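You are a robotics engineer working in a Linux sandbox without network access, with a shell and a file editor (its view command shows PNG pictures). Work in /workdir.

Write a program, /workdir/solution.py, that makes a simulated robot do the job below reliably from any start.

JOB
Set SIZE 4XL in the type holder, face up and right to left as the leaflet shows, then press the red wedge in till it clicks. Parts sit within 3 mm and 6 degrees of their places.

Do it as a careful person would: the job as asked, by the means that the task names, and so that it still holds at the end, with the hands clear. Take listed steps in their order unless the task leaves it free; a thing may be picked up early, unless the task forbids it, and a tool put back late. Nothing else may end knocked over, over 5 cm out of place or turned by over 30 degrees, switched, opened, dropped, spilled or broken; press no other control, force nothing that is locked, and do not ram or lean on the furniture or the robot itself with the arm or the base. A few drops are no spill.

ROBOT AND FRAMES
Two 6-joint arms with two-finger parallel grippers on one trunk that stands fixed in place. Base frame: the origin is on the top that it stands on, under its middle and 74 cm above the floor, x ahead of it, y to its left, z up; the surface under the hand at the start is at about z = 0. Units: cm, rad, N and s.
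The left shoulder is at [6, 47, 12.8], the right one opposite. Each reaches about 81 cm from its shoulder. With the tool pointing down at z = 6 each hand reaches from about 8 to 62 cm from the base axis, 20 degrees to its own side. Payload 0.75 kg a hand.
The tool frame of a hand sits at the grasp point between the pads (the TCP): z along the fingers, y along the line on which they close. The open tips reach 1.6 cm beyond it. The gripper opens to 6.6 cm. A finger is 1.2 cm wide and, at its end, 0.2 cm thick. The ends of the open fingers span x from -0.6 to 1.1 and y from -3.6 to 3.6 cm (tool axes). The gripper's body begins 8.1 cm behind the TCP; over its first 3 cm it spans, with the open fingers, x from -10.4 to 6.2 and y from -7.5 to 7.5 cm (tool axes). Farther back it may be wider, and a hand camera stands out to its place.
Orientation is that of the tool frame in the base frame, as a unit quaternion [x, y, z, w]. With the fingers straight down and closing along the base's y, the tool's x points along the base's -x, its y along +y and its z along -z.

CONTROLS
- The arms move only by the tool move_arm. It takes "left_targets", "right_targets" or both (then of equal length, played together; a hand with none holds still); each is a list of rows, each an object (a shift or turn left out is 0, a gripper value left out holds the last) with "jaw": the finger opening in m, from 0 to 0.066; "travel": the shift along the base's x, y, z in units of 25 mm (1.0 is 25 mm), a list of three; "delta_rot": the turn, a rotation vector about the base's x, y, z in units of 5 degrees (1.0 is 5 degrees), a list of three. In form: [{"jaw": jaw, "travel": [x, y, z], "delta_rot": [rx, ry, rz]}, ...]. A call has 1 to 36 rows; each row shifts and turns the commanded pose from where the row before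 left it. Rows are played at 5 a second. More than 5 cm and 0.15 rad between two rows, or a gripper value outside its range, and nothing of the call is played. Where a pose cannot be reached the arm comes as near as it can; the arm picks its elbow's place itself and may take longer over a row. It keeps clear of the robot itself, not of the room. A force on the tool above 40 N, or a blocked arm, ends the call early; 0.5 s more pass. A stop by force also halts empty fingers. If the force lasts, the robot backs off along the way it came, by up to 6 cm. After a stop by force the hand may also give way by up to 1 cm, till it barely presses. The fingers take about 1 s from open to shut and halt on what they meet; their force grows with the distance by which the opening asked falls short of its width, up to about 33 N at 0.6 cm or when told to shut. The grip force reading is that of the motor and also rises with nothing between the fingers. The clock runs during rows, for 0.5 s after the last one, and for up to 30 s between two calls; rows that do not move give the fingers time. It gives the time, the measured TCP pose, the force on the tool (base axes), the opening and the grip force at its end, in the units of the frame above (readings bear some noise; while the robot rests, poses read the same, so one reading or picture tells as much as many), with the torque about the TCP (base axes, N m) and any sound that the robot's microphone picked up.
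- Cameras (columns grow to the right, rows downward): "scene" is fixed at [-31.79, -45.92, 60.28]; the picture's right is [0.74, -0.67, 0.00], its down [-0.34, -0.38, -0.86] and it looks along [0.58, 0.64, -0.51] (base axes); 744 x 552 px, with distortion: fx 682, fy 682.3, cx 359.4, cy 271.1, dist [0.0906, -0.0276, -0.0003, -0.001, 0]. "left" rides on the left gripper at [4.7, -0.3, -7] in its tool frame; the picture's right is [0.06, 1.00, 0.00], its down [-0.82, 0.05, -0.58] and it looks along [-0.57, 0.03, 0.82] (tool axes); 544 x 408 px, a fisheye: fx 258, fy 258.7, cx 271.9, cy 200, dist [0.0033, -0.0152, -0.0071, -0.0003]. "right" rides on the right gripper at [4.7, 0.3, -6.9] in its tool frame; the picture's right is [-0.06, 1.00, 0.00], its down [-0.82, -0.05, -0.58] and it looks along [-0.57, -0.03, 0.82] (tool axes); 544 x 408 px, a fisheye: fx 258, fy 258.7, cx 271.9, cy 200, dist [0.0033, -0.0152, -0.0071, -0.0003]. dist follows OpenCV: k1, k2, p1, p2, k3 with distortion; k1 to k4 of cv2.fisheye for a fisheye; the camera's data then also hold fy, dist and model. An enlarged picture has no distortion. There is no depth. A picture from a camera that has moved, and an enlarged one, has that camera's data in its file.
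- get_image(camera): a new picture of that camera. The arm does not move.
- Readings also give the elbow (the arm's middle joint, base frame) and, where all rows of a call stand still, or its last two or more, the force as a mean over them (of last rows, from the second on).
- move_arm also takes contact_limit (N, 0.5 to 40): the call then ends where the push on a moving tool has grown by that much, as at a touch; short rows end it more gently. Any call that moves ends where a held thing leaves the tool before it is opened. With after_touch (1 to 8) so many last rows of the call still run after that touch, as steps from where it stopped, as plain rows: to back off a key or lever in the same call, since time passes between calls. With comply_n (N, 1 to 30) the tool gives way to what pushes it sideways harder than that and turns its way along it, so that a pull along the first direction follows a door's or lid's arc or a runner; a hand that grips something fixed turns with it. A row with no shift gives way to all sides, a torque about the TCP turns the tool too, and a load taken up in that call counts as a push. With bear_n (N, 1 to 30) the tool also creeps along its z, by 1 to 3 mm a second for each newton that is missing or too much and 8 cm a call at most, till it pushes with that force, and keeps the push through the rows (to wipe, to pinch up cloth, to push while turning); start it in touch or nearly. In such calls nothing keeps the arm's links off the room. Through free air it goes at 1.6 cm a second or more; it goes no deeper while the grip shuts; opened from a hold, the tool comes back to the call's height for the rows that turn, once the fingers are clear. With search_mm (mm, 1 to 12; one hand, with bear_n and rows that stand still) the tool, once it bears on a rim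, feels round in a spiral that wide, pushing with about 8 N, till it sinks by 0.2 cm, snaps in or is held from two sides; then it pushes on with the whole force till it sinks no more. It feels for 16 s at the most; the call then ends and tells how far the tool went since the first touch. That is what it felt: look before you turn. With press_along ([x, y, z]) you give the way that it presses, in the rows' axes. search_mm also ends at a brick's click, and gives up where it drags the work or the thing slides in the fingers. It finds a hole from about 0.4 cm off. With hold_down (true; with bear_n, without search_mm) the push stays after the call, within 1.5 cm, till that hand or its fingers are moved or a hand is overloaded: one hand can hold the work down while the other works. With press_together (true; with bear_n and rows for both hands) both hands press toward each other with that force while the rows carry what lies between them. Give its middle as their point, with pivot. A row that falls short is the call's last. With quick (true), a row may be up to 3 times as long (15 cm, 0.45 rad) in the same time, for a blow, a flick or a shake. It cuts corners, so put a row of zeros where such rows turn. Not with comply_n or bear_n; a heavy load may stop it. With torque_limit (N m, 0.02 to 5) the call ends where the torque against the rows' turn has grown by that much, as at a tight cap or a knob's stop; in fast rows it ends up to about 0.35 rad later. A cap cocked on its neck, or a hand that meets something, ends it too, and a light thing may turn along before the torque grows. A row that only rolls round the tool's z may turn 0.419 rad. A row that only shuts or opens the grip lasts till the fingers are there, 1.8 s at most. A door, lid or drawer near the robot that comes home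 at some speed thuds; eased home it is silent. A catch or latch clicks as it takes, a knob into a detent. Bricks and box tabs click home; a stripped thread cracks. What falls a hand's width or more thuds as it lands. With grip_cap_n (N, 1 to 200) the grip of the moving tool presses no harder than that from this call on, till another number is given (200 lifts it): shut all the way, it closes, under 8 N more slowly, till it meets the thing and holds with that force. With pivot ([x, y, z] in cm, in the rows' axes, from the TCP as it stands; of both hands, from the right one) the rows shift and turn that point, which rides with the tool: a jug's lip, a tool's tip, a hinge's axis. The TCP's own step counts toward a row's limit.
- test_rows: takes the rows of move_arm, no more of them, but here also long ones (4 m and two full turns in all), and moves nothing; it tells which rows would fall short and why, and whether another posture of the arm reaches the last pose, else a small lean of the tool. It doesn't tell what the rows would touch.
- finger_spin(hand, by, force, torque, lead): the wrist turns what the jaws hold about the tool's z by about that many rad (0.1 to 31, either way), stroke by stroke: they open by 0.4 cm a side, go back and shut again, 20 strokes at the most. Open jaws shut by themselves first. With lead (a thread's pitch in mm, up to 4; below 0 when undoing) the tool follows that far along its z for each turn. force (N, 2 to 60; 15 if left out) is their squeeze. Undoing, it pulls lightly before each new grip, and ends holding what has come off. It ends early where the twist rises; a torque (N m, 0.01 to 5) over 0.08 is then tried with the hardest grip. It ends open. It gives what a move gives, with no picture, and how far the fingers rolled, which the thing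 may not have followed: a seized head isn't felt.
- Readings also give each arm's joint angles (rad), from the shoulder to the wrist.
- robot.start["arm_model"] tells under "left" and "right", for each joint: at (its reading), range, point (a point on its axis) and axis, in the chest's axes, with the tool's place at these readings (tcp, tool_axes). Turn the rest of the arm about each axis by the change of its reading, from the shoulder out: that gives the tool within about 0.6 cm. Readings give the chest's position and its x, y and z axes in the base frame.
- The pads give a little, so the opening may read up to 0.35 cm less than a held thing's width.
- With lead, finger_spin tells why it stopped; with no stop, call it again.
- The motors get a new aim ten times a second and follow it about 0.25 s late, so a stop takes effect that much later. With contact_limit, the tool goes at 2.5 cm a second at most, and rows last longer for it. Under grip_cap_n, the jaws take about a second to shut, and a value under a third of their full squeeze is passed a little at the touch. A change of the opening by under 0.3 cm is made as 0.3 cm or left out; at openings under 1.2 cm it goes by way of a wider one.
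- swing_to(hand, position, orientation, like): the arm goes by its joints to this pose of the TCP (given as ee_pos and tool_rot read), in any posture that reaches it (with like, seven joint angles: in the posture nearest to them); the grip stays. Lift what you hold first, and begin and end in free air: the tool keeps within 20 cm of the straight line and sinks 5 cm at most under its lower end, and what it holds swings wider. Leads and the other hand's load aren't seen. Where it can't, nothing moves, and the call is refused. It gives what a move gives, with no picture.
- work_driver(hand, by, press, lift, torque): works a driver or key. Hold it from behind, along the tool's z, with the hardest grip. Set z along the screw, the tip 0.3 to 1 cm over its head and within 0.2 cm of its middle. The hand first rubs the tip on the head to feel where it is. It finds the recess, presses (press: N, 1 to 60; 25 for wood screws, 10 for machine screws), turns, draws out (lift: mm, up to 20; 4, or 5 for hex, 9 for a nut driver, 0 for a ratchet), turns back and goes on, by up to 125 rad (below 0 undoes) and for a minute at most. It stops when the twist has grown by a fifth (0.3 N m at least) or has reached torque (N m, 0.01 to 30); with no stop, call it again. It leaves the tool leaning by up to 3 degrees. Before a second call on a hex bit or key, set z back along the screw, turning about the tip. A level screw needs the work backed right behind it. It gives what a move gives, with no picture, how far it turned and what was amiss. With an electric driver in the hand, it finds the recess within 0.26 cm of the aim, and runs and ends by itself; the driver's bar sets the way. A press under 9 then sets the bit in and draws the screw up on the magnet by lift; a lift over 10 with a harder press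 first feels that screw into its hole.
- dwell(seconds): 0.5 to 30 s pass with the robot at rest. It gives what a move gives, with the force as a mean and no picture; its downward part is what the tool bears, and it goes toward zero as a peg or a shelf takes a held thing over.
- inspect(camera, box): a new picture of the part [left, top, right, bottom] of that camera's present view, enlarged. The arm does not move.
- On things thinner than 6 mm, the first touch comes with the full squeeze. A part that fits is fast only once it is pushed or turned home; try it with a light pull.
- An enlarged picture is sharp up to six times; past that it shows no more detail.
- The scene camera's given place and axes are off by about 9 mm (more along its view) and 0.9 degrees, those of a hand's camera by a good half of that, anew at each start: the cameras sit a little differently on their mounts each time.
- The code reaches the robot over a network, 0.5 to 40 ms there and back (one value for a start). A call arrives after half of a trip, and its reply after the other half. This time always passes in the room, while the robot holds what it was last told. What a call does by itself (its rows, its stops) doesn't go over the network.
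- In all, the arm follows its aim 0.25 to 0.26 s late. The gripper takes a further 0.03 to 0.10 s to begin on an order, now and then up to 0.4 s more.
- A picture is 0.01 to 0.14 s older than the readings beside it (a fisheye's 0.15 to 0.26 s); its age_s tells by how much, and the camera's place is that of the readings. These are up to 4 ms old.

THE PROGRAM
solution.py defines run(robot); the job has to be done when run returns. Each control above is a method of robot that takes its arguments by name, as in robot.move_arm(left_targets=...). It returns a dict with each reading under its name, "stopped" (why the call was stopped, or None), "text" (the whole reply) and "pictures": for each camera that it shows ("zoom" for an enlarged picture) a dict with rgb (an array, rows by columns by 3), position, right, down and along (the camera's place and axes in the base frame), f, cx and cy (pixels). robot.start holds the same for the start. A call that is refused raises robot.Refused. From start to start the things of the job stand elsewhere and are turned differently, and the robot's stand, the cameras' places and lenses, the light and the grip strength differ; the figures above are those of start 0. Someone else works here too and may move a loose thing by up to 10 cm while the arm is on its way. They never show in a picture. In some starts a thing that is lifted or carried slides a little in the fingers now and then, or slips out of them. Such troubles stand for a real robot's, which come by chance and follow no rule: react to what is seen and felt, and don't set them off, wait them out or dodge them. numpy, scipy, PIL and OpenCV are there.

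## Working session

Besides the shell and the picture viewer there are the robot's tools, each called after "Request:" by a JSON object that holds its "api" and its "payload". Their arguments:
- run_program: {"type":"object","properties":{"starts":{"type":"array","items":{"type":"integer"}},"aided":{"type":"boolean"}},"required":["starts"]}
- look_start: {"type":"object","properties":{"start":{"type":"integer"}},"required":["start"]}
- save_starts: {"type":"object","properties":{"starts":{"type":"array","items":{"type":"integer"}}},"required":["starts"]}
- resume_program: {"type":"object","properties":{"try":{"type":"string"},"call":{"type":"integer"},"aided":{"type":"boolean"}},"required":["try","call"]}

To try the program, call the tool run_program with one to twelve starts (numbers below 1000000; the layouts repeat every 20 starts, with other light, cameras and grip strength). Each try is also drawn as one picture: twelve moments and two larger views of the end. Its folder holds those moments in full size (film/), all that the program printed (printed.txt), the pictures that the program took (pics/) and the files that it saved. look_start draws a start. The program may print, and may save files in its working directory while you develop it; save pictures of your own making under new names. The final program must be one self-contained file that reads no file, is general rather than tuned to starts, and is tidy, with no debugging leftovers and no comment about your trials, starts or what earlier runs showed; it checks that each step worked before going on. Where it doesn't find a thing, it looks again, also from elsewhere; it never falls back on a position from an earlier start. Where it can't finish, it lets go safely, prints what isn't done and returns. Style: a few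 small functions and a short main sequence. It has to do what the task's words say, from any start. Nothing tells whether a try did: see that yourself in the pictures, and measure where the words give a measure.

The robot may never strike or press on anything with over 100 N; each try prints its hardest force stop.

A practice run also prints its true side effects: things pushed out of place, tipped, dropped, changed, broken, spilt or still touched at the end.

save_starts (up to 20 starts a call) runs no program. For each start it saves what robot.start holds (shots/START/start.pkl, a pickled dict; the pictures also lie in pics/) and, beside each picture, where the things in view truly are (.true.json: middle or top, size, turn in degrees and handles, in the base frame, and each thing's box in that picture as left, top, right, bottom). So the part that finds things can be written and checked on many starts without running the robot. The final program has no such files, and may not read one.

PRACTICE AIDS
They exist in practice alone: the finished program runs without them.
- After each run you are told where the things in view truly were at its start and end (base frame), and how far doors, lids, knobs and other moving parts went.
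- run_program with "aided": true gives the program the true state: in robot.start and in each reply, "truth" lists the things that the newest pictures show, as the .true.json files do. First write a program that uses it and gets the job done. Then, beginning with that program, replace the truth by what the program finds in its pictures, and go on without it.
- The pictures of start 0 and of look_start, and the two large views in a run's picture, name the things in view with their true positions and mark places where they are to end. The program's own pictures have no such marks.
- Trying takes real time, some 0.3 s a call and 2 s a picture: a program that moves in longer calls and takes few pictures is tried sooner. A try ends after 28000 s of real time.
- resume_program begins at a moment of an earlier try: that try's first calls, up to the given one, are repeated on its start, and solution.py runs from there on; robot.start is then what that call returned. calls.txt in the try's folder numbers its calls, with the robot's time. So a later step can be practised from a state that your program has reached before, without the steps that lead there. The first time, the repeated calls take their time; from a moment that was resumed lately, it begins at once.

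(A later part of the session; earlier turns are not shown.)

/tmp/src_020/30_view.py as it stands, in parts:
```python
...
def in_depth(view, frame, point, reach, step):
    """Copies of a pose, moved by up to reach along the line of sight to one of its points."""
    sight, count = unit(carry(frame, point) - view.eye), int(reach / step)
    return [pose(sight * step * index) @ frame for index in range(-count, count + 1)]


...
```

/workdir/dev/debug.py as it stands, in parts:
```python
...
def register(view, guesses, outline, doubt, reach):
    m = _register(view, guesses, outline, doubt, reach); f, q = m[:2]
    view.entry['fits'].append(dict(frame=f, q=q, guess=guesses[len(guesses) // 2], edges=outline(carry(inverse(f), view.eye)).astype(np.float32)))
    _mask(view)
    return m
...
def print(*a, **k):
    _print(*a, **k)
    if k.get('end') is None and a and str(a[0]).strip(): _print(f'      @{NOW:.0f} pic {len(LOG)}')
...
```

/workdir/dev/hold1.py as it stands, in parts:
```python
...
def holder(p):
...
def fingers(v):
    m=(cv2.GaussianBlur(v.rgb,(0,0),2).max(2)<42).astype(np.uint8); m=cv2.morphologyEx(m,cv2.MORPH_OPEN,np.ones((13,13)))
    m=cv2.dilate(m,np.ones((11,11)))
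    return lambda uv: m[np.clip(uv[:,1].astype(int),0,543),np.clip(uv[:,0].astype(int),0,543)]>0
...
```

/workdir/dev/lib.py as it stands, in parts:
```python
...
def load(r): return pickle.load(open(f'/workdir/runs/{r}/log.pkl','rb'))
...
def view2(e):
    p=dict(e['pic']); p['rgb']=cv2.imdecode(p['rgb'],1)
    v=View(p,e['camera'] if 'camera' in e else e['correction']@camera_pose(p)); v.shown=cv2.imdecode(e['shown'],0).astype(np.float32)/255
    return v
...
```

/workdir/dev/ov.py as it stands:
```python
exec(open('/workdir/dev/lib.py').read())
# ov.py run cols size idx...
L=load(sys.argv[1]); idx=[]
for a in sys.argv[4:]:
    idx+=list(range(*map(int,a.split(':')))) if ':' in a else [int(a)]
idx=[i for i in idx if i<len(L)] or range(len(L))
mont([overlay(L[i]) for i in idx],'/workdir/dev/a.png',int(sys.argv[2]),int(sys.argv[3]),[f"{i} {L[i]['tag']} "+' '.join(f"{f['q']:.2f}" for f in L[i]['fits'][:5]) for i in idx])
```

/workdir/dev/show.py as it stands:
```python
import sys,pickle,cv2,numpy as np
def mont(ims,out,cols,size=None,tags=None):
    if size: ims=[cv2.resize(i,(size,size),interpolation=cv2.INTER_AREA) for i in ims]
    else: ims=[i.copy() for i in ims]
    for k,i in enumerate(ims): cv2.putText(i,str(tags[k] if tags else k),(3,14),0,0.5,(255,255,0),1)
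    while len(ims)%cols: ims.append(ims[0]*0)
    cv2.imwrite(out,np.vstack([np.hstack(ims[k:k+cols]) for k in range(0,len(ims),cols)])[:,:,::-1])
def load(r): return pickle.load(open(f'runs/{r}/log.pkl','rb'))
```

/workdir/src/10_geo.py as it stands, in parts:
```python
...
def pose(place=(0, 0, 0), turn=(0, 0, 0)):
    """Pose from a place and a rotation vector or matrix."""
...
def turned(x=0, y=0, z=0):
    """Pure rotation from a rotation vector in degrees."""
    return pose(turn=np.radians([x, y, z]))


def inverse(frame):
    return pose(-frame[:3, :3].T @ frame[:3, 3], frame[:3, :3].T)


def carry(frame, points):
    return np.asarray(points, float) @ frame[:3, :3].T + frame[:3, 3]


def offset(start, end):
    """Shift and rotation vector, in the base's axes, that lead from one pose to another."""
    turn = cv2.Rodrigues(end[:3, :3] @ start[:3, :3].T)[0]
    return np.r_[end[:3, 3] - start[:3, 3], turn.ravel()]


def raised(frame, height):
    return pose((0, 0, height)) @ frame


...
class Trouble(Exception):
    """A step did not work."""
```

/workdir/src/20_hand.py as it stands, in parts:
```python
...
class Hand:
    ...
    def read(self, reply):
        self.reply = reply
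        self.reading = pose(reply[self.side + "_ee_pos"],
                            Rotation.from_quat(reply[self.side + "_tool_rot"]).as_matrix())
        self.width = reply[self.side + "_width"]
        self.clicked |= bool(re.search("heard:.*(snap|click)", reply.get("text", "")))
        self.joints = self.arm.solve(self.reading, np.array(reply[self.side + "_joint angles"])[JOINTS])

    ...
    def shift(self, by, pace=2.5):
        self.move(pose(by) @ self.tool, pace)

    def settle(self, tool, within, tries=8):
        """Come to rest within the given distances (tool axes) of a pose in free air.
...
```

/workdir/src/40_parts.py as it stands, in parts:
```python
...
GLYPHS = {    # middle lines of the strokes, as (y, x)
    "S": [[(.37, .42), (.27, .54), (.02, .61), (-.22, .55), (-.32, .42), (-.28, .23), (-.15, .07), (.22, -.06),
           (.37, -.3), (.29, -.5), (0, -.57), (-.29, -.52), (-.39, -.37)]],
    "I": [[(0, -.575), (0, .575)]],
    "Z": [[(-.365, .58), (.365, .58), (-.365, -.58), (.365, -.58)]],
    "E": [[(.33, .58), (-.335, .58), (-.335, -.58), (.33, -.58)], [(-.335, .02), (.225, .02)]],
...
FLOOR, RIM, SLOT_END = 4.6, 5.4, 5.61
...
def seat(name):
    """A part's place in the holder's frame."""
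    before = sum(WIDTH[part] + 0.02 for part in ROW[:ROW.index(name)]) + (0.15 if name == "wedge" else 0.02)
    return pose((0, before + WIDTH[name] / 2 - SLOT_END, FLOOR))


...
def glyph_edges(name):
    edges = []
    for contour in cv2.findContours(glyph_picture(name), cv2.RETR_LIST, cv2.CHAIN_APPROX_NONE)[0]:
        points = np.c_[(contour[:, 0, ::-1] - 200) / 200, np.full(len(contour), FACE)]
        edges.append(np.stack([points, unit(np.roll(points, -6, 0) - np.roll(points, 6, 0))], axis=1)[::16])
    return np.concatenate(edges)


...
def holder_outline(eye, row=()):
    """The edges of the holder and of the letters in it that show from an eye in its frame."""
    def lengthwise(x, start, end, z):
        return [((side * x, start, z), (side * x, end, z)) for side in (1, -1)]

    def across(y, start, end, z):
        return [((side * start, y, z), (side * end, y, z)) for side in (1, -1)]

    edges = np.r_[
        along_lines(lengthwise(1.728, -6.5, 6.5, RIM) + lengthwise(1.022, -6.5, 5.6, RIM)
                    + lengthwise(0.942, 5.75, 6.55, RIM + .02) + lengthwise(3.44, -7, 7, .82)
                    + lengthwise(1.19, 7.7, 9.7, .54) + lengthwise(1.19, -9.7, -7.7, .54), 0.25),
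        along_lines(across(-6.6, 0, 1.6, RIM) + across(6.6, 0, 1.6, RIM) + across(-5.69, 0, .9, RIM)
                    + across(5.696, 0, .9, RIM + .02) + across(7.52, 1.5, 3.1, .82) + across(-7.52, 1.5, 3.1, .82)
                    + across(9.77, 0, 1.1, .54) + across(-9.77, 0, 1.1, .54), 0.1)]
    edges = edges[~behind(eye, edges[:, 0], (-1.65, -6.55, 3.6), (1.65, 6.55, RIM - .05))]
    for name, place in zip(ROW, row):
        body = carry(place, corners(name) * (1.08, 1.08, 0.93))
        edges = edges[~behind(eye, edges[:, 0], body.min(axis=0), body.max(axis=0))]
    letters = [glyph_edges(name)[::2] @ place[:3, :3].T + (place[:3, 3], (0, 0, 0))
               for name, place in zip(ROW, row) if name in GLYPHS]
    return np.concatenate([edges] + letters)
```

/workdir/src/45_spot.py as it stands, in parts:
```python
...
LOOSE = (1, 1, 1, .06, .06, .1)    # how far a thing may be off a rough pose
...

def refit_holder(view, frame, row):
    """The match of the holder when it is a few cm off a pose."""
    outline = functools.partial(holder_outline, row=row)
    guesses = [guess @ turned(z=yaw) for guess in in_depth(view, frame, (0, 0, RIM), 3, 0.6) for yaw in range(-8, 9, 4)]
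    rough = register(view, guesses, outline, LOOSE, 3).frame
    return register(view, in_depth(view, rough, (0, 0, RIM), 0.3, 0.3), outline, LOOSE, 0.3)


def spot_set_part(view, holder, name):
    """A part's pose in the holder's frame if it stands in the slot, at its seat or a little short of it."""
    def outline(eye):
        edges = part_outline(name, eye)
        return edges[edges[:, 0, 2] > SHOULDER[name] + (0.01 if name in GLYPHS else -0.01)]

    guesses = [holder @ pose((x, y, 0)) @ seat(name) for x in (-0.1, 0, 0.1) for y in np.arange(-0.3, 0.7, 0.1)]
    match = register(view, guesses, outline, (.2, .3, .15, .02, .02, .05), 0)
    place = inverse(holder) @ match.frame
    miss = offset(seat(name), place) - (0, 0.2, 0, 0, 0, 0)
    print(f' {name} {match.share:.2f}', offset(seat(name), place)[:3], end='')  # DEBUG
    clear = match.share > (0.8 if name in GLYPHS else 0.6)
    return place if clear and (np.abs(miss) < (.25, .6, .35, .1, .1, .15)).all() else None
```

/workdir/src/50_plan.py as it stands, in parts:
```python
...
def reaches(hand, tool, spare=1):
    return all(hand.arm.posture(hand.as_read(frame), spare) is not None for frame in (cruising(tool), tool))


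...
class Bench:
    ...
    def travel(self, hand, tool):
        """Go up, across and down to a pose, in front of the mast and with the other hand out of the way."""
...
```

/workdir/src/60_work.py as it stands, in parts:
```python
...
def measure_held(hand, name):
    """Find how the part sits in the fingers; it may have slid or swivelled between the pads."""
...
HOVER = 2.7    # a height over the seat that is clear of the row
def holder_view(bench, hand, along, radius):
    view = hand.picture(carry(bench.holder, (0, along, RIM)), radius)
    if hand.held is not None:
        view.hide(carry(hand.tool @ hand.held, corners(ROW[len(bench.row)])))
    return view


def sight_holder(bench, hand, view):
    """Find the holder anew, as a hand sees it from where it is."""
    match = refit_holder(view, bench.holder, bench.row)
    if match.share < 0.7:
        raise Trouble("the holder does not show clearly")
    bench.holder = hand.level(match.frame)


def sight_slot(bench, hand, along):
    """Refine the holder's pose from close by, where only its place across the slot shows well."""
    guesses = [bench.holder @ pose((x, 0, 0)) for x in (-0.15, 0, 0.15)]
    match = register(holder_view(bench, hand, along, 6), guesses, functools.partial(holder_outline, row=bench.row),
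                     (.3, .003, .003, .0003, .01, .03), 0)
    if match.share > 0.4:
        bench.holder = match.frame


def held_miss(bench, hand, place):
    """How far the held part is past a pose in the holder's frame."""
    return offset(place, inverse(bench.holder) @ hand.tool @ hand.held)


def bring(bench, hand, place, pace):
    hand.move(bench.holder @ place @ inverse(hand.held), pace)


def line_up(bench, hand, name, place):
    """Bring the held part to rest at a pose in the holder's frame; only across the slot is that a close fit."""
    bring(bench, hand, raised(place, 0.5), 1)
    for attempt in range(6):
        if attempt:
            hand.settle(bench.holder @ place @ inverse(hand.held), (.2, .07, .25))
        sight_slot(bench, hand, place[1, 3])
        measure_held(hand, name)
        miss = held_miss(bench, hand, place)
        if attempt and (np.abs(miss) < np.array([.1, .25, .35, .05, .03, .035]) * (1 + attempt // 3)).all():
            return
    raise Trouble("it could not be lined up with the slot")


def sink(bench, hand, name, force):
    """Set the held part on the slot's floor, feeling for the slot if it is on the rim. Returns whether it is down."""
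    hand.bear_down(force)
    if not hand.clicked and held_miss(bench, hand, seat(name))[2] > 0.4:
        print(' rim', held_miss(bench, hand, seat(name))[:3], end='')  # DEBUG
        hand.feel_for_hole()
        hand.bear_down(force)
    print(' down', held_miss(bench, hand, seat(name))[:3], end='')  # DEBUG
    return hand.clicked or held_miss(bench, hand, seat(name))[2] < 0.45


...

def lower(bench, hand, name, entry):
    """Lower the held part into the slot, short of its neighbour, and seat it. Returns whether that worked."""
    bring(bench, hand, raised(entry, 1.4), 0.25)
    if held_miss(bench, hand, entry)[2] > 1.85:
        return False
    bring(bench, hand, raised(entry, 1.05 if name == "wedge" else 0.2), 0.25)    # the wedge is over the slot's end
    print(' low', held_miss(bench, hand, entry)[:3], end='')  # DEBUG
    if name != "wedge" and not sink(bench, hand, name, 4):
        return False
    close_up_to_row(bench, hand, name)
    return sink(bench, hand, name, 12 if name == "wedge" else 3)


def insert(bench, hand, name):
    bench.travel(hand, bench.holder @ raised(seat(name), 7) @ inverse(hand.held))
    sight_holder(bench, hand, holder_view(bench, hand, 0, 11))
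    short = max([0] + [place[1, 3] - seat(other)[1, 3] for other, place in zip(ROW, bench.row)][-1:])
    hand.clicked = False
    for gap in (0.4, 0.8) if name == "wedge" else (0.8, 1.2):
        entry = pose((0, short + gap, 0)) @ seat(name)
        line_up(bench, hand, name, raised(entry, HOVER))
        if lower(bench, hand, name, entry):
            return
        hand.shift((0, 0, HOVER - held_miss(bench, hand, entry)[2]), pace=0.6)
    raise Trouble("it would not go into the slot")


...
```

View /workdir/dev/a.png

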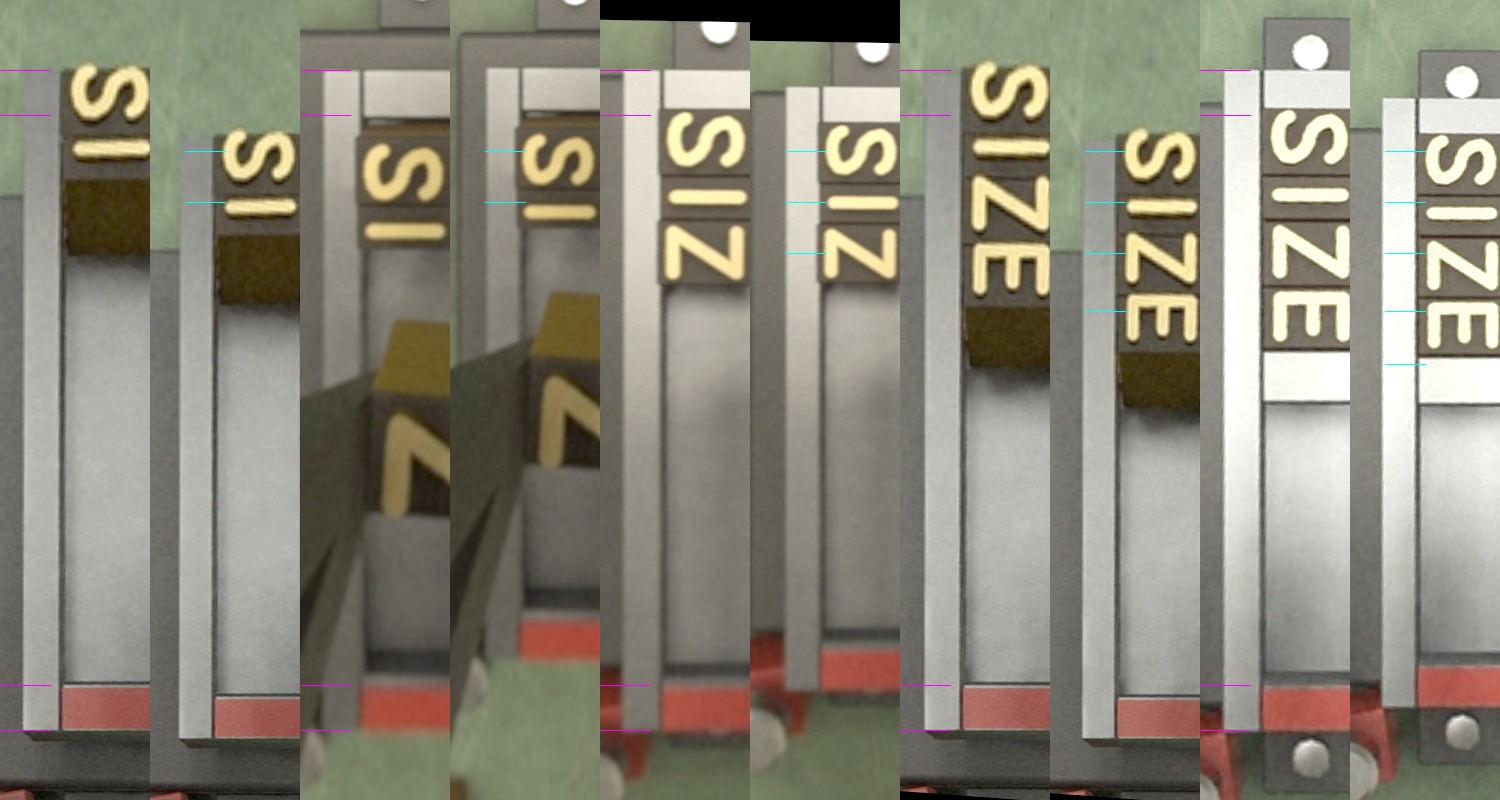

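```bash
cd /workdir; export OMP_NUM_THREADS=1; python - <<'EOF'
def sub(path, old, new, count=1):
    s=open(path).read(); assert s.count(old)>=1, (path, old[:60]); open(path,'w').write(s.replace(old,new,count))
sub('src/40_parts.py','''    letters = [glyph_edges(name)[::2] @ place[:3, :3].T + (place[:3, 3], (0, 0, 0))
               for name, place in zip(ROW, row) if name in GLYPHS]
    return np.concatenate([edges] + letters)
''','''    return edges
''')
sub('src/40_parts.py','The edges of the holder and of the letters in it that show from an eye in its frame.','The edges of the holder that show from an eye in its frame, past the parts in it.')
sub('src/45_spot.py','''    rough = register(view, guesses, outline, LOOSE, 3).frame
    return register(view, in_depth(view, rough, (0, 0, RIM), 0.3, 0.3), outline, LOOSE, 0.3)
''','''    match = register(view, guesses, outline, LOOSE, 3)
    for reach, step in ((3.5, 0.15), (0.6, 0.1)):    # few edges tell its place along the slot
        guesses = [match.frame @ pose((0, y, 0)) for y in np.arange(-reach, reach, step)]
        match = max(match, register(view, guesses, outline, LOOSE, 0), key=lambda match: match.share)
    return match
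''')
EOF
cat > /tmp/t.py <<'EOF'
exec(open('/workdir/dev/lib.py').read())
rng=np.random.default_rng(0)
for r,items in (('020_start0',((23,0),(38,1),(50,2))),('020_start5',((24,0),(29,1),(37,1),(44,2),(51,2),(56,3),(102,3),(109,4),(186,4),(193,5),(200,5),(212,6),(224,7),(237,8))),('020_start15',((23,0),(35,1),(47,2),(60,3),(72,4)))):
    L=load(r)
    for i,n in items:
        e=L[i]; v=view2(e); row=[seat(k) for k in ROW[:n]]; old=e['fits'][1]
        d=lambda a,b: carry(inverse(a),carry(b,seat(ROW[n])[:3,3]))-seat(ROW[n])[:3,3]
        out=[]; t=time.time()
        for k in range(4):
            g=old['frame']@pose(rng.uniform(-1.6,1.6,3),rng.uniform(-.06,.06,3))
            m=refit_holder(v,g,row); out.append(f"{m.share:.2f} {d(old['frame'],m.frame)[1:]}")
        print(r[4:],i,e['tag'][:3],f"old {old['q']:.2f} eye {carry(inverse(old['frame']),v.eye)[1]:.0f}",' | '.join(out),f'{(time.time()-t)/4:.1f}s')
EOF
python /tmp/t.py
```

```text
start0 23 ins old 0.93 eye -12 0.93 [ 0. -0.] | 0.93 [ 0. -0.] | 0.93 [ 0. -0.] | 0.93 [ 0. -0.] 1.6s
start0 38 ins old 0.99 eye 3 0.98 [-0.02 -0.02] | 0.99 [0.01 0.03] | 0.98 [-0.01 -0.01] | 0.99 [0.01 0.02] 1.9s
start0 50 ins old 0.89 eye -9 0.90 [ 0.   -0.01] | 0.91 [-0.21 -0.13] | 0.90 [-0.21 -0.13] | 0.91 [-0.21 -0.12] 1.4s
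start5 24 ins old 0.79 eye -9 0.88 [ 0.07 -0.27] | 0.88 [ 0.07 -0.27] | 0.88 [ 0.07 -0.27] | 0.67 [ 0.07 -0.28] 1.5s
start5 29 loo old 0.93 eye -3 0.96 [-0.01 -0.04] | 0.96 [-0.01 -0.04] | 0.96 [-0.01 -0.04] | 0.96 [-0.   -0.02] 1.5s
start5 37 ins old 0.94 eye 4 0.94 [-0.01 -0.01] | 0.95 [0.05 0.01] | 0.93 [0.07 0.02] | 0.67 [-2.04  0.15] 1.6s
start5 44 loo old 0.93 eye 8 0.94 [0.04 0.05] | 0.96 [0.04 0.08] | 0.94 [0.04 0.05] | 0.96 [0.04 0.08] 1.6s
start5 51 ins old 0.97 eye -7 0.97 [ 0. -0.] | 0.70 [ 0.   -0.03] | 0.52 [ 2.61 -2.29] | 0.95 [ 0.01 -0.01] 1.3s
start5 56 loo old 0.97 eye -3 0.97 [-0. -0.] | 0.97 [-0. -0.] | 0.97 [-0. -0.] | 0.56 [ 0.58 -1.09] 1.6s
start5 102 ins old 0.93 eye 6 0.94 [-0.06 -0.02] | 0.94 [-0.06 -0.02] | 0.94 [-0.06 -0.02] | 0.94 [-0.06 -0.02] 1.4s
start5 109 loo old 0.89 eye 8 0.95 [-0.05 -0.23] | 0.95 [-0.02 -0.13] | 0.95 [-0.05 -0.23] | 0.95 [-0.05 -0.23] 1.7s
start5 186 ins old 0.93 eye -2 0.96 [0. 0.] | 0.94 [-0. -0.] | 0.96 [0. 0.] | 0.96 [0. 0.] 1.3s
start5 193 loo old 0.95 eye 1 0.97 [0. 0.] | 0.97 [-0.    0.01] | 0.97 [0. 0.] | 0.96 [0. 0.] 1.4s
start5 200 ins old 0.98 eye 6 0.96 [-0.    0.04] | 0.88 [-0.03  0.41] | 0.98 [ 0. -0.] | 0.98 [0. 0.] 1.2s
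start5 212 ins old 0.97 eye 8 0.97 [-0. -0.] | 0.97 [-0. -0.] | 0.97 [-0. -0.] | 0.64 [-0.27 -4.53] 1.4s
start5 224 ins old 0.91 eye 8 0.91 [-0. -0.] | 0.91 [-0. -0.] | 0.72 [-0.02 -0.29] | 0.91 [-0. -0.] 1.4s
start5 237 ins old 0.79 eye 2 0.71 [ 1.22 -4.06] | 0.61 [-0.84 -3.24] | 0.81 [0.   0.01] | 0.74 [-0.01  0.17] 1.4s
start15 23 ins old 0.98 eye 2 0.98 [ 0. -0.] | 0.98 [ 0.02 -0.08] | 0.97 [-0.07  0.25] | 0.98 [ 0. -0.] 1.4s
start15 35 ins old 0.85 eye 2 0.93 [0.39 0.23] | 0.92 [0.4  0.24] | 0.93 [0.4  0.24] | 0.93 [0.39 0.23] 1.7s
start15 47 ins old 0.98 eye -7 0.68 [ 0.15 -5.31] | 0.99 [-0. -0.] | 0.99 [-0. -0.] | 0.75 [-0.01 -0.02] 1.3s
start15 60 ins old 0.98 eye -7 0.98 [-0. -0.] | 0.98 [-0. -0.] | 0.99 [ 0.   -0.02] | 0.99 [-0.   -0.02] 1.3s
start15 72 ins old 0.97 eye -5 0.96 [-0.19  0.07] | 0.96 [-0.19  0.07] | 0.97 [0.   0.01] | 0.96 [-0.19  0.07] 1.4s
```

```bash
cd /workdir; export OMP_NUM_THREADS=1; cat > /tmp/t2.py <<'EOF'
exec(open('/workdir/dev/lib.py').read())
for r,items in (('020_start0',((23,0),(38,1),(50,2))),('020_start5',((24,0),(29,1),(37,1),(44,2),(51,2),(56,3),(102,3),(109,4),(186,4),(193,5),(200,5),(212,6),(224,7),(237,8))),('020_start15',((23,0),(35,1),(47,2),(60,3),(72,4)))):
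    L=load(r)
    for i,n in items:
        e=L[i]; g=e['fits'][0]['guess']; f=e['fits'][1]['frame']; R=pose((0,0,RIM))
        o=offset(g@R,f@R); print(r[4:],i,e['side'][0],o[:3].round(1),np.degrees(o[3:]).round(0),end=' ; ')
EOF
python /tmp/t2.py; python dev/ov.py 020_start5 3 544 237 24 200 >/dev/null
```

```text
start0 23 r [-1.1  0.3  0.6] [0. 1. 2.] ; start0 38 l [ 0.7 -0.6 -0.5] [-0.  0. -2.] ; start0 50 r [-0.9  0.3 -0. ] [-0.  2.  2.] ; start5 24 r [-2.  -0.1  1. ] [-2.  5. -5.] ; start5 29 r [-0.4 -0.1  0.1] [-1. -1.  2.] ; start5 37 l [ 1.  -0.5 -1. ] [-1.  1.  4.] ; start5 44 l [ 0.2 -0.3 -0.3] [1. 1. 1.] ; start5 51 r [-0.8  0.4  1. ] [ 1.  2. -4.] ; start5 56 r [-0.2 -0.1  0.1] [-0. -1.  2.] ; start5 102 l [ 1.1 -0.4 -0.9] [-1. -0.  3.] ; start5 109 l [ 0.2 -0.1  0. ] [2. 0. 1.] ; start5 186 l [-0.   0.6 -0.4] [-1.  0. -0.] ; start5 193 l [0.4 0.  0.1] [ 0. -1.  1.] ; start5 200 r [-1.4 -1.7  1. ] [-3.  4. -4.] ; start5 212 l [ 1.   0.6 -0.8] [ 1. -2.  4.] ; start5 224 r [-1.1 -0.6  0.8] [-1.  2. -4.] ; start5 237 r [-0.2 -1.9  0.1] [ 1. -3.  0.] ; start15 23 r [-1.3 -1.6  0.6] [-1.  1. -1.] ; start15 35 l [ 2.2  0.7 -0.4] [ 4. -4.  0.] ; start15 47 r [-0.9  0.1  0.2] [ 3. -1. -1.] ; start15 60 l [ 2.2  1.1 -0.2] [ 0. -3.  0.] ; start15 72 l [ 0.5 -0.1  0.1] [-0. -0. -0.] ; 
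```

View /workdir/dev/a.png

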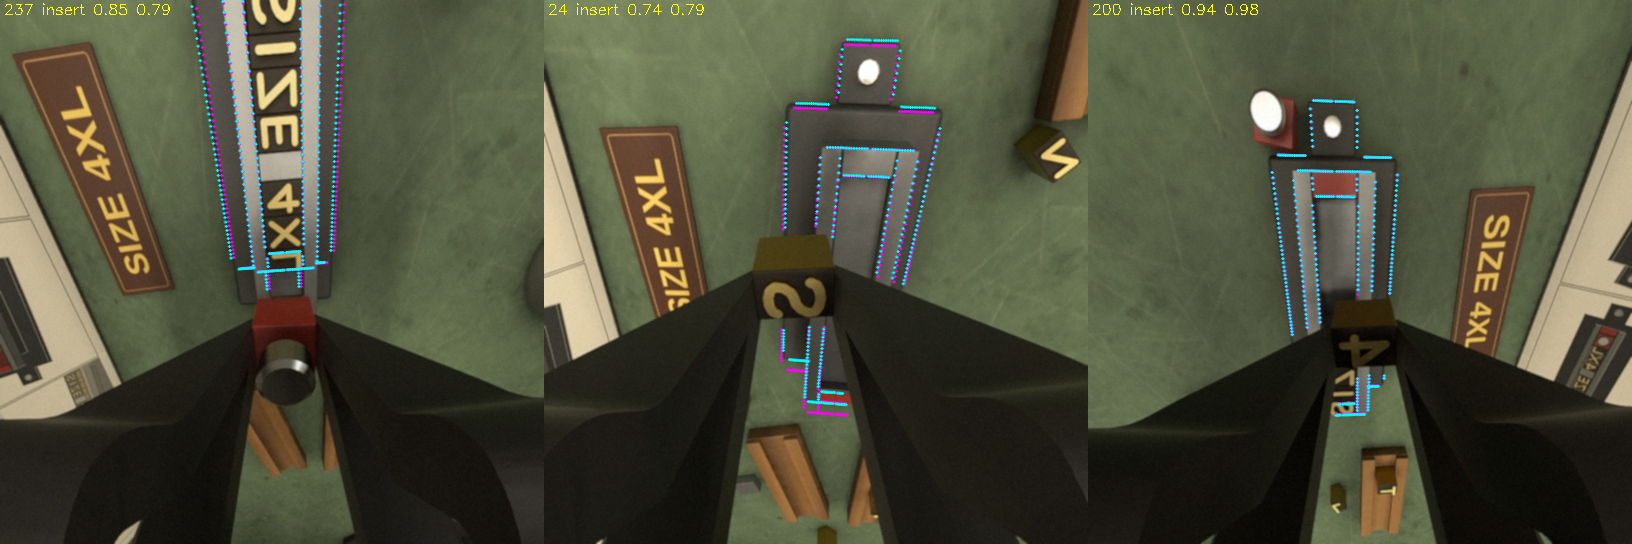

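```bash
cd /workdir; export OMP_NUM_THREADS=1; python - <<'EOF'
p='src/45_spot.py'
s=open(p).read()
a=s.index('def refit_holder('); b=s.index('def spot_set_part(')
s=s[:a]+'''def refit_holder(view, frame, row):
    """The match of the holder when it is a few cm and degrees off a pose."""
    outline, matches = functools.partial(holder_outline, row=row), []
    for pitch, roll in ((0, 0), (3, 4), (-3, -4), (3, -4), (-3, 4)):
        tilted = frame @ pose((0, 0, RIM)) @ turned(x=pitch, y=roll) @ pose((0, 0, -RIM))
        guesses = [guess @ turned(z=yaw) for guess in in_depth(view, tilted, (0, 0, RIM), 2.5, 0.6)
                   for yaw in (-6, -2, 2, 6)]
        match = register(view, guesses, outline, LOOSE, 3)
        guesses = [match.frame @ pose((0, y, z)) for y in np.arange(-0.6, 0.7, 0.15) for z in (-0.3, 0, 0.3)]
        matches += [match, register(view, guesses, outline, LOOSE, 0.15)]
        if matches[-1].share > 0.92:
            break
    return max(matches, key=lambda match: match.share)


'''+s[b:]
open(p,'w').write(s)
EOF
python /tmp/t.py
```

```text
start0 23 ins old 0.93 eye -12 0.93 [0. 0.] | 0.93 [ 0. -0.] | 0.93 [-0.  0.] | 0.93 [ 0. -0.] 1.2s
start0 38 ins old 0.99 eye 3 0.99 [-0.02 -0.01] | 0.98 [0.01 0.03] | 0.98 [-0.02 -0.01] | 0.99 [0.   0.02] 1.3s
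start0 50 ins old 0.89 eye -9 0.91 [-0.21 -0.13] | 0.91 [-0.21 -0.12] | 0.91 [-0.21 -0.12] | 0.94 [ 0.01 -0.08] 4.8s
start5 24 ins old 0.79 eye -9 0.89 [ 0.02 -0.1 ] | 0.89 [ 0.02 -0.1 ] | 0.88 [ 0.07 -0.27] | 0.88 [ 0.07 -0.27] 5.9s
start5 29 loo old 0.93 eye -3 0.96 [-0.   -0.03] | 0.97 [-0.   -0.03] | 0.96 [-0. -0.] | 0.95 [-0.   -0.02] 1.2s
start5 37 ins old 0.94 eye 4 0.95 [0.05 0.01] | 0.94 [0.04 0.01] | 0.93 [0.06 0.01] | 0.93 [0.05 0.01] 1.9s
start5 44 loo old 0.93 eye 8 0.95 [0.04 0.06] | 0.95 [0.04 0.08] | 0.96 [0.04 0.08] | 0.96 [0.04 0.08] 1.3s
start5 51 ins old 0.97 eye -7 0.97 [0. 0.] | 0.95 [ 0.01 -0.01] | 0.96 [ 0. -0.] | 0.95 [ 0.01 -0.01] 2.1s
start5 56 loo old 0.97 eye -3 0.97 [-0. -0.] | 0.97 [0. 0.] | 0.97 [-0. -0.] | 0.97 [-0. -0.] 1.5s
start5 102 ins old 0.93 eye 6 0.92 [-0.    0.01] | 0.94 [-0.06 -0.02] | 0.88 [-0.82 -0.3 ] | 0.94 [-0.06 -0.02] 2.9s
start5 109 loo old 0.89 eye 8 0.94 [-0.05 -0.22] | 0.95 [-0.05 -0.23] | 0.95 [-0.05 -0.23] | 0.95 [-0.05 -0.22] 1.8s
start5 186 ins old 0.93 eye -2 0.96 [0. 0.] | 0.96 [ 0. -0.] | 0.94 [-0. -0.] | 0.96 [0. 0.] 1.0s
start5 193 loo old 0.95 eye 1 0.97 [0.   0.01] | 0.96 [0. 0.] | 0.97 [0. 0.] | 0.96 [0. 0.] 1.1s
start5 200 ins old 0.98 eye 6 0.98 [ 0. -0.] | 0.96 [-0.    0.04] | 0.98 [ 0. -0.] | 0.97 [0. 0.] 1.0s
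start5 212 ins old 0.97 eye 8 0.95 [-0. -0.] | 0.95 [-0.05 -0.03] | 0.95 [-0.05 -0.03] | 0.97 [-0.   -0.01] 1.1s
start5 224 ins old 0.91 eye 8 0.91 [-0. -0.] | 0.91 [0.   0.01] | 0.91 [-0.   -0.01] | 0.91 [-0. -0.] 5.4s
start5 237 ins old 0.79 eye 2 0.77 [0.   0.02] | 0.98 [ 2.75 -0.05] | 0.81 [ 0.   -0.04] | 0.73 [-2.96 -0.06] 5.4s
start15 23 ins old 0.98 eye 2 0.98 [ 0.02 -0.08] | 0.98 [ 0.03 -0.13] | 0.99 [-0.  0.] | 0.98 [-0. -0.] 1.3s
start15 35 ins old 0.85 eye 2 0.93 [0.4  0.23] | 0.92 [0.4  0.24] | 0.93 [0.4  0.24] | 0.93 [0.4  0.24] 2.4s
start15 47 ins old 0.98 eye -7 0.99 [-0.01  0.01] | 0.99 [-0. -0.] | 0.99 [-0.01  0.01] | 0.99 [-0. -0.] 2.0s
start15 60 ins old 0.98 eye -7 0.98 [-0. -0.] | 0.98 [-0. -0.] | 0.98 [-0. -0.] | 0.99 [-0.   -0.02] 1.0s
start15 72 ins old 0.97 eye -5 0.96 [-0.19  0.07] | 0.97 [0. 0.] | 0.97 [-0.    0.01] | 0.97 [-0.19  0.07] 1.0s
```

```bash
cd /workdir; export OMP_NUM_THREADS=1; python - <<'EOF'
def sub(path, old, new, count=1):
    s=open(path).read(); assert s.count(old)>=1, (path, old[:60]); open(path,'w').write(s.replace(old,new,count))
p='src/60_work.py'
sub(p,'''def insert(bench, hand, name):
    bench.travel(hand, bench.holder @ raised(seat(name), 7) @ inverse(hand.held))
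    sight_holder(bench, hand, holder_view(bench, hand, 0, 11))
''','''def sight_end(bench, hand, name):
    """Carry the held part over the holder and find that, from where one of its ends shows beside the fingers."""
    tool = bench.holder @ raised(seat(name), 7) @ inverse(hand.held)
    lens = inverse(bench.holder) @ tool @ pose(hand.lens[:3, 3])
    end = 7 * np.sign(lens[1, 0])
    way = end - (lens[1, 3] + (4 - lens[2, 3]) * lens[1, 2] / lens[2, 2])
    stops = (pose(bench.holder[:3, 1] * way * share) @ tool for share in (1, 0.7, 0.4))
    bench.travel(hand, next((stop for stop in stops if reaches(hand, stop, 0.3)), tool))
    sight_holder(bench, hand, holder_view(bench, hand, end / 2, 10))


def insert(bench, hand, name):
    sight_end(bench, hand, name)
''')
sub(p,'''    guesses = [bench.holder @ pose((x, 0, 0)) for x in (-0.15, 0, 0.15)]
    match = register(holder_view(bench, hand, along, 6), guesses, functools.partial(holder_outline, row=bench.row),
                     (.3, .003, .003, .0003, .01, .03), 0)
    if match.share > 0.4:
        bench.holder = match.frame
''','''    guesses = [bench.holder @ pose((x, 0, 0)) for x in np.arange(-1.2, 1.3, 0.08)]
    match = register(holder_view(bench, hand, along, 6), guesses, functools.partial(holder_outline, row=bench.row),
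                     (.3, .003, .1, .0003, .015, .03), 0)
    if match.share < 0.4:
        raise Trouble("the slot does not show clearly")
    print(f' [{match.share:.2f}', offset(bench.holder @ pose((0, along, RIM)), match.frame @ pose((0, along, RIM)))[[0, 2]], end=']')  # DEBUG
    bench.holder = match.frame
''')
sub(p,'''    bring(bench, hand, raised(place, 0.5), 1)
''','''    bring(bench, hand, raised(place, 1), 1.5)
''')
sub(p,'if match.share < 0.7:\n        raise Trouble("the holder does','print(f" H{match.share:.2f}", end="")  # DEBUG\n    if match.share < 0.75:\n        raise Trouble("the holder does')
EOF
cat > /tmp/t.py <<'EOF'
exec(open('/workdir/dev/lib.py').read())
# near fits, y fixed, from the wide result
for r,items in (('020_start0',((23,0),(38,1),(50,2))),('020_start5',((24,0),(37,1),(51,2),(102,3),(186,4),(200,5),(212,6),(224,7))),('020_start15',((23,0),(35,1),(47,2),(60,3),(72,4)))):
    L=load(r)
    for i,n in items:
        e=L[i]; v=view2(e); row=[seat(k) for k in ROW[:n]]
        m=refit_holder(v,e['fits'][1]['frame'],row)
        f=e['tool']; rel=inverse(f)@m.frame
        out=[]; h=None
        for j in range(i+1,i+9):
            if L[j]['tag']!='line_up':
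                if L[j]['tag']=='look': break
                continue
            v=view2(L[j]); 
            if h is None:  # carry the new wide fit over the old levelling
                h=L[j]['fits'][0]['guess']@inverse(e['fits'][1]['frame'])@m.frame
            c=pose((0,seat(ROW[n])[1,3],RIM))
            res=[]
            for dz in (.003,.1,.3):
                g=[h@pose((x,0,0)) for x in np.arange(-1.2,1.3,.08)]
                k=register(v,g,functools.partial(holder_outline,row=row),(.3,.003,dz,.0003,.015,.03),0)
                res.append(f"{k.share:.2f} {offset(h@c,k.frame@c)[[0,2]]}")
            out.append(' '.join(res)+f" old {L[j]['fits'][0]['q']:.2f} {offset(h@c,L[j]['fits'][0]['frame']@c)[:3]}")
        print(r[4:],i,out[-1] if out else '')
EOF
python /tmp/t.py
```

```text
start0 23 0.41 [-0.15 -0.  ] 0.69 [-0.08 -0.38] 0.71 [-0.08 -0.43] old 0.83 [-0.09 -0.07 -0.29]
start0 38 0.82 [-0.16 -0.  ] 0.87 [-0.16  0.06] 0.85 [-0.16  0.07] old 0.87 [-0.14  0.23  0.19]
start0 50 0.61 [-0.05  0.  ] 0.60 [-0.05  0.23] 0.63 [-0.05  0.24] old 0.82 [-0.06  0.07  0.19]
start5 24 0.49 [ 0.03 -0.  ] 0.49 [0.02 0.1 ] 0.55 [-0.01  0.22] old 0.76 [-0.04 -0.17  0.35]
start5 37 0.79 [-0.28 -0.  ] 0.87 [-0.28  0.09] 0.89 [-0.28  0.1 ] old 0.84 [-0.28  0.36  0.23]
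start5 51 0.71 [-0.05 -0.  ] 0.72 [-0.05 -0.02] 0.72 [-0.05 -0.02] old 0.83 [-0.06 -0.06  0.08]
start5 102 0.74 [-0.2  0. ] 0.80 [-0.2  0.1] 0.83 [-0.2   0.11] old 0.84 [-0.19  0.62  0.33]
start5 186 0.70 [-0.31 -0.01] 0.83 [-0.31 -0.16] 0.83 [-0.31 -0.18] old 0.88 [-0.31 -0.07 -0.03]
start5 200 0.62 [ 0.04 -0.  ] 0.69 [0.05 0.09] 0.67 [0.05 0.12] old 0.89 [0.06 0.06 0.17]
start5 212 0.62 [ 0.06 -0.  ] 0.86 [0.08 0.16] 0.86 [0.08 0.17] old 0.88 [0.08 0.02 0.21]
start5 224 0.73 [ 0.02 -0.  ] 0.69 [ 0.   -0.02] 0.70 [ 0.   -0.03] old 0.82 [0.02 0.04 0.12]
start15 23 0.96 [0.13 0.  ] 0.95 [0.13 0.01] 0.95 [0.13 0.01] old 0.96 [0.14 0.1  0.01]
start15 35 0.65 [-0.07 -0.  ] 0.90 [-0.05  0.19] 0.91 [-0.05  0.21] old 0.92 [-0.07 -0.44  0.15]
start15 47 0.78 [0.06 0.  ] 0.76 [0.06 0.04] 0.76 [0.06 0.04] old 0.87 [ 0.06 -0.03  0.08]
start15 60 0.57 [-0.1 -0. ] 0.76 [-0.09  0.12] 0.76 [-0.09  0.13] old 0.93 [-0.1   0.07  0.04]
start15 72 0.90 [-0.18 -0.  ] 0.92 [-0.18  0.05] 0.92 [-0.18  0.05] old 0.88 [-0.18  0.08 -0.05]
```

```bash
cd /workdir; export OMP_NUM_THREADS=1; python - <<'EOF'
p='src/60_work.py'
s=open(p).read()
s=s.replace('(.3, .003, .1, .0003, .015, .03)','(.3, .003, .15, .0003, .015, .03)')
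a=s.index('def line_up('); b=s.index('def sink(')
s=s[:a]+'''def rise(bench, hand, entry):
    hand.shift((0, 0, HOVER - held_miss(bench, hand, entry)[2]), pace=0.6)


def line_up(bench, hand, name, entry):
    """Bring the held part to rest just over the slot. Returns False if something is in its way."""
    bring(bench, hand, raised(entry, HOVER + 0.8), 1.5)
    sight_slot(bench, hand, entry[1, 3])
    measure_held(hand, name)
    for attempt in range(6):
        hand.settle(bench.holder @ raised(entry, HOVER) @ inverse(hand.held), (.2, .07, .25))
        bring(bench, hand, raised(entry, 1.4), 0.25)
        if held_miss(bench, hand, entry)[2] > 1.85:
            return False
        sight_slot(bench, hand, entry[1, 3])
        measure_held(hand, name)
        miss = held_miss(bench, hand, raised(entry, 1.4))
        print('', miss[:3], end='')  # DEBUG
        if (np.abs(miss) < np.array([.11, .3, .5, .06, .035, .04]) * (1 + attempt // 3)).all():
            return True
        rise(bench, hand, entry)
    raise Trouble("it could not be lined up with the slot")


'''+s[b:]
s=s.replace('''    bring(bench, hand, raised(entry, 1.4), 0.25)
    if held_miss(bench, hand, entry)[2] > 1.85:
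        return False
    bring(bench, hand, raised(entry, 1.05 if name == "wedge" else 0.2), 0.25)    # the wedge is over the slot's end
    print(' low', held_miss(bench, hand, entry)[:3], end='')  # DEBUG
    if name != "wedge" and not sink(bench, hand, name, 4):
        return False
''','''    if name != "wedge":    # the wedge has no room beside its seat
        hand.shift((0, 0, 0.2 - held_miss(bench, hand, seat(name))[2]), pace=0.25)
        if not sink(bench, hand, name, 4):
            return False
''').replace('def lower(bench, hand, name, entry):','def lower(bench, hand, name):')
s=s.replace('''        line_up(bench, hand, name, raised(entry, HOVER))
        if lower(bench, hand, name, entry):
            return
        hand.shift((0, 0, HOVER - held_miss(bench, hand, entry)[2]), pace=0.6)
''','''        if line_up(bench, hand, name, entry) and lower(bench, hand, name):
            return
        rise(bench, hand, entry)
''')
open(p,'w').write(s)
EOF
sed -n '/^def sink/,/^def press_home/p' src/60_work.py
```

```text
def sink(bench, hand, name, force):
    """Set the held part on the slot's floor, feeling for the slot if it is on the rim. Returns whether it is down."""
    hand.bear_down(force)
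    if not hand.clicked and held_miss(bench, hand, seat(name))[2] > 0.4:
        print(' rim', held_miss(bench, hand, seat(name))[:3], end='')  # DEBUG
        hand.feel_for_hole()
        hand.bear_down(force)
    print(' down', held_miss(bench, hand, seat(name))[:3], end='')  # DEBUG
    return hand.clicked or held_miss(bench, hand, seat(name))[2] < 0.45


def close_up_to_row(bench, hand, name):
    """Slide the held part along the slot till it is a little past its seat."""
    way = -0.12 - held_miss(bench, hand, seat(name))[1]
    if way < 0:
        hand.shift(bench.holder[:3, 1] * way + (0, 0, 0.05), pace=0.15)
    print(' slid', held_miss(bench, hand, seat(name))[:3], end='')  # DEBUG


def lower(bench, hand, name):
    """Lower the held part into the slot, short of its neighbour, and seat it. Returns whether that worked."""
    if name != "wedge":    # the wedge has no room beside its seat
        hand.shift((0, 0, 0.2 - held_miss(bench, hand, seat(name))[2]), pace=0.25)
        if not sink(bench, hand, name, 4):
            return False
    close_up_to_row(bench, hand, name)
    return sink(bench, hand, name, 12 if name == "wedge" else 3)


def sight_end(bench, hand, name):
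    """Carry the held part over the holder and find that, from where one of its ends shows beside the fingers."""
    tool = bench.holder @ raised(seat(name), 7) @ inverse(hand.held)
    lens = inverse(bench.holder) @ tool @ pose(hand.lens[:3, 3])
    end = 7 * np.sign(lens[1, 0])
    way = end - (lens[1, 3] + (4 - lens[2, 3]) * lens[1, 2] / lens[2, 2])
    stops = (pose(bench.holder[:3, 1] * way * share) @ tool for share in (1, 0.7, 0.4))
    bench.travel(hand, next((stop for stop in stops if reaches(hand, stop, 0.3)), tool))
    sight_holder(bench, hand, holder_view(bench, hand, end / 2, 10))


def insert(bench, hand, name):
    sight_end(bench, hand, name)
    short = max([0] + [place[1, 3] - seat(other)[1, 3] for other, place in zip(ROW, bench.row)][-1:])
    hand.clicked = False
    for gap in (0.4, 0.8) if name == "wedge" else (0.8, 1.2):
        entry = pose((0, short + gap, 0)) @ seat(name)
        if line_up(bench, hand, name, entry) and lower(bench, hand, name):
            return
        rise(bench, hand, entry)
    raise Trouble("it would not go into the slot")


def press_home(hand):
```

```bash
cd /workdir; sed -i 's/(0.15 if name == "wedge" else 0.02)/(0.25 if name == "wedge" else 0.02)/' src/40_parts.py; sed -i 's/for gap in (0.4, 0.8) if name/for gap in (0.1, 0.5) if name/' src/60_work.py; dev/build.sh; cp -r src /tmp/src_023
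```

```text
(no output)
```

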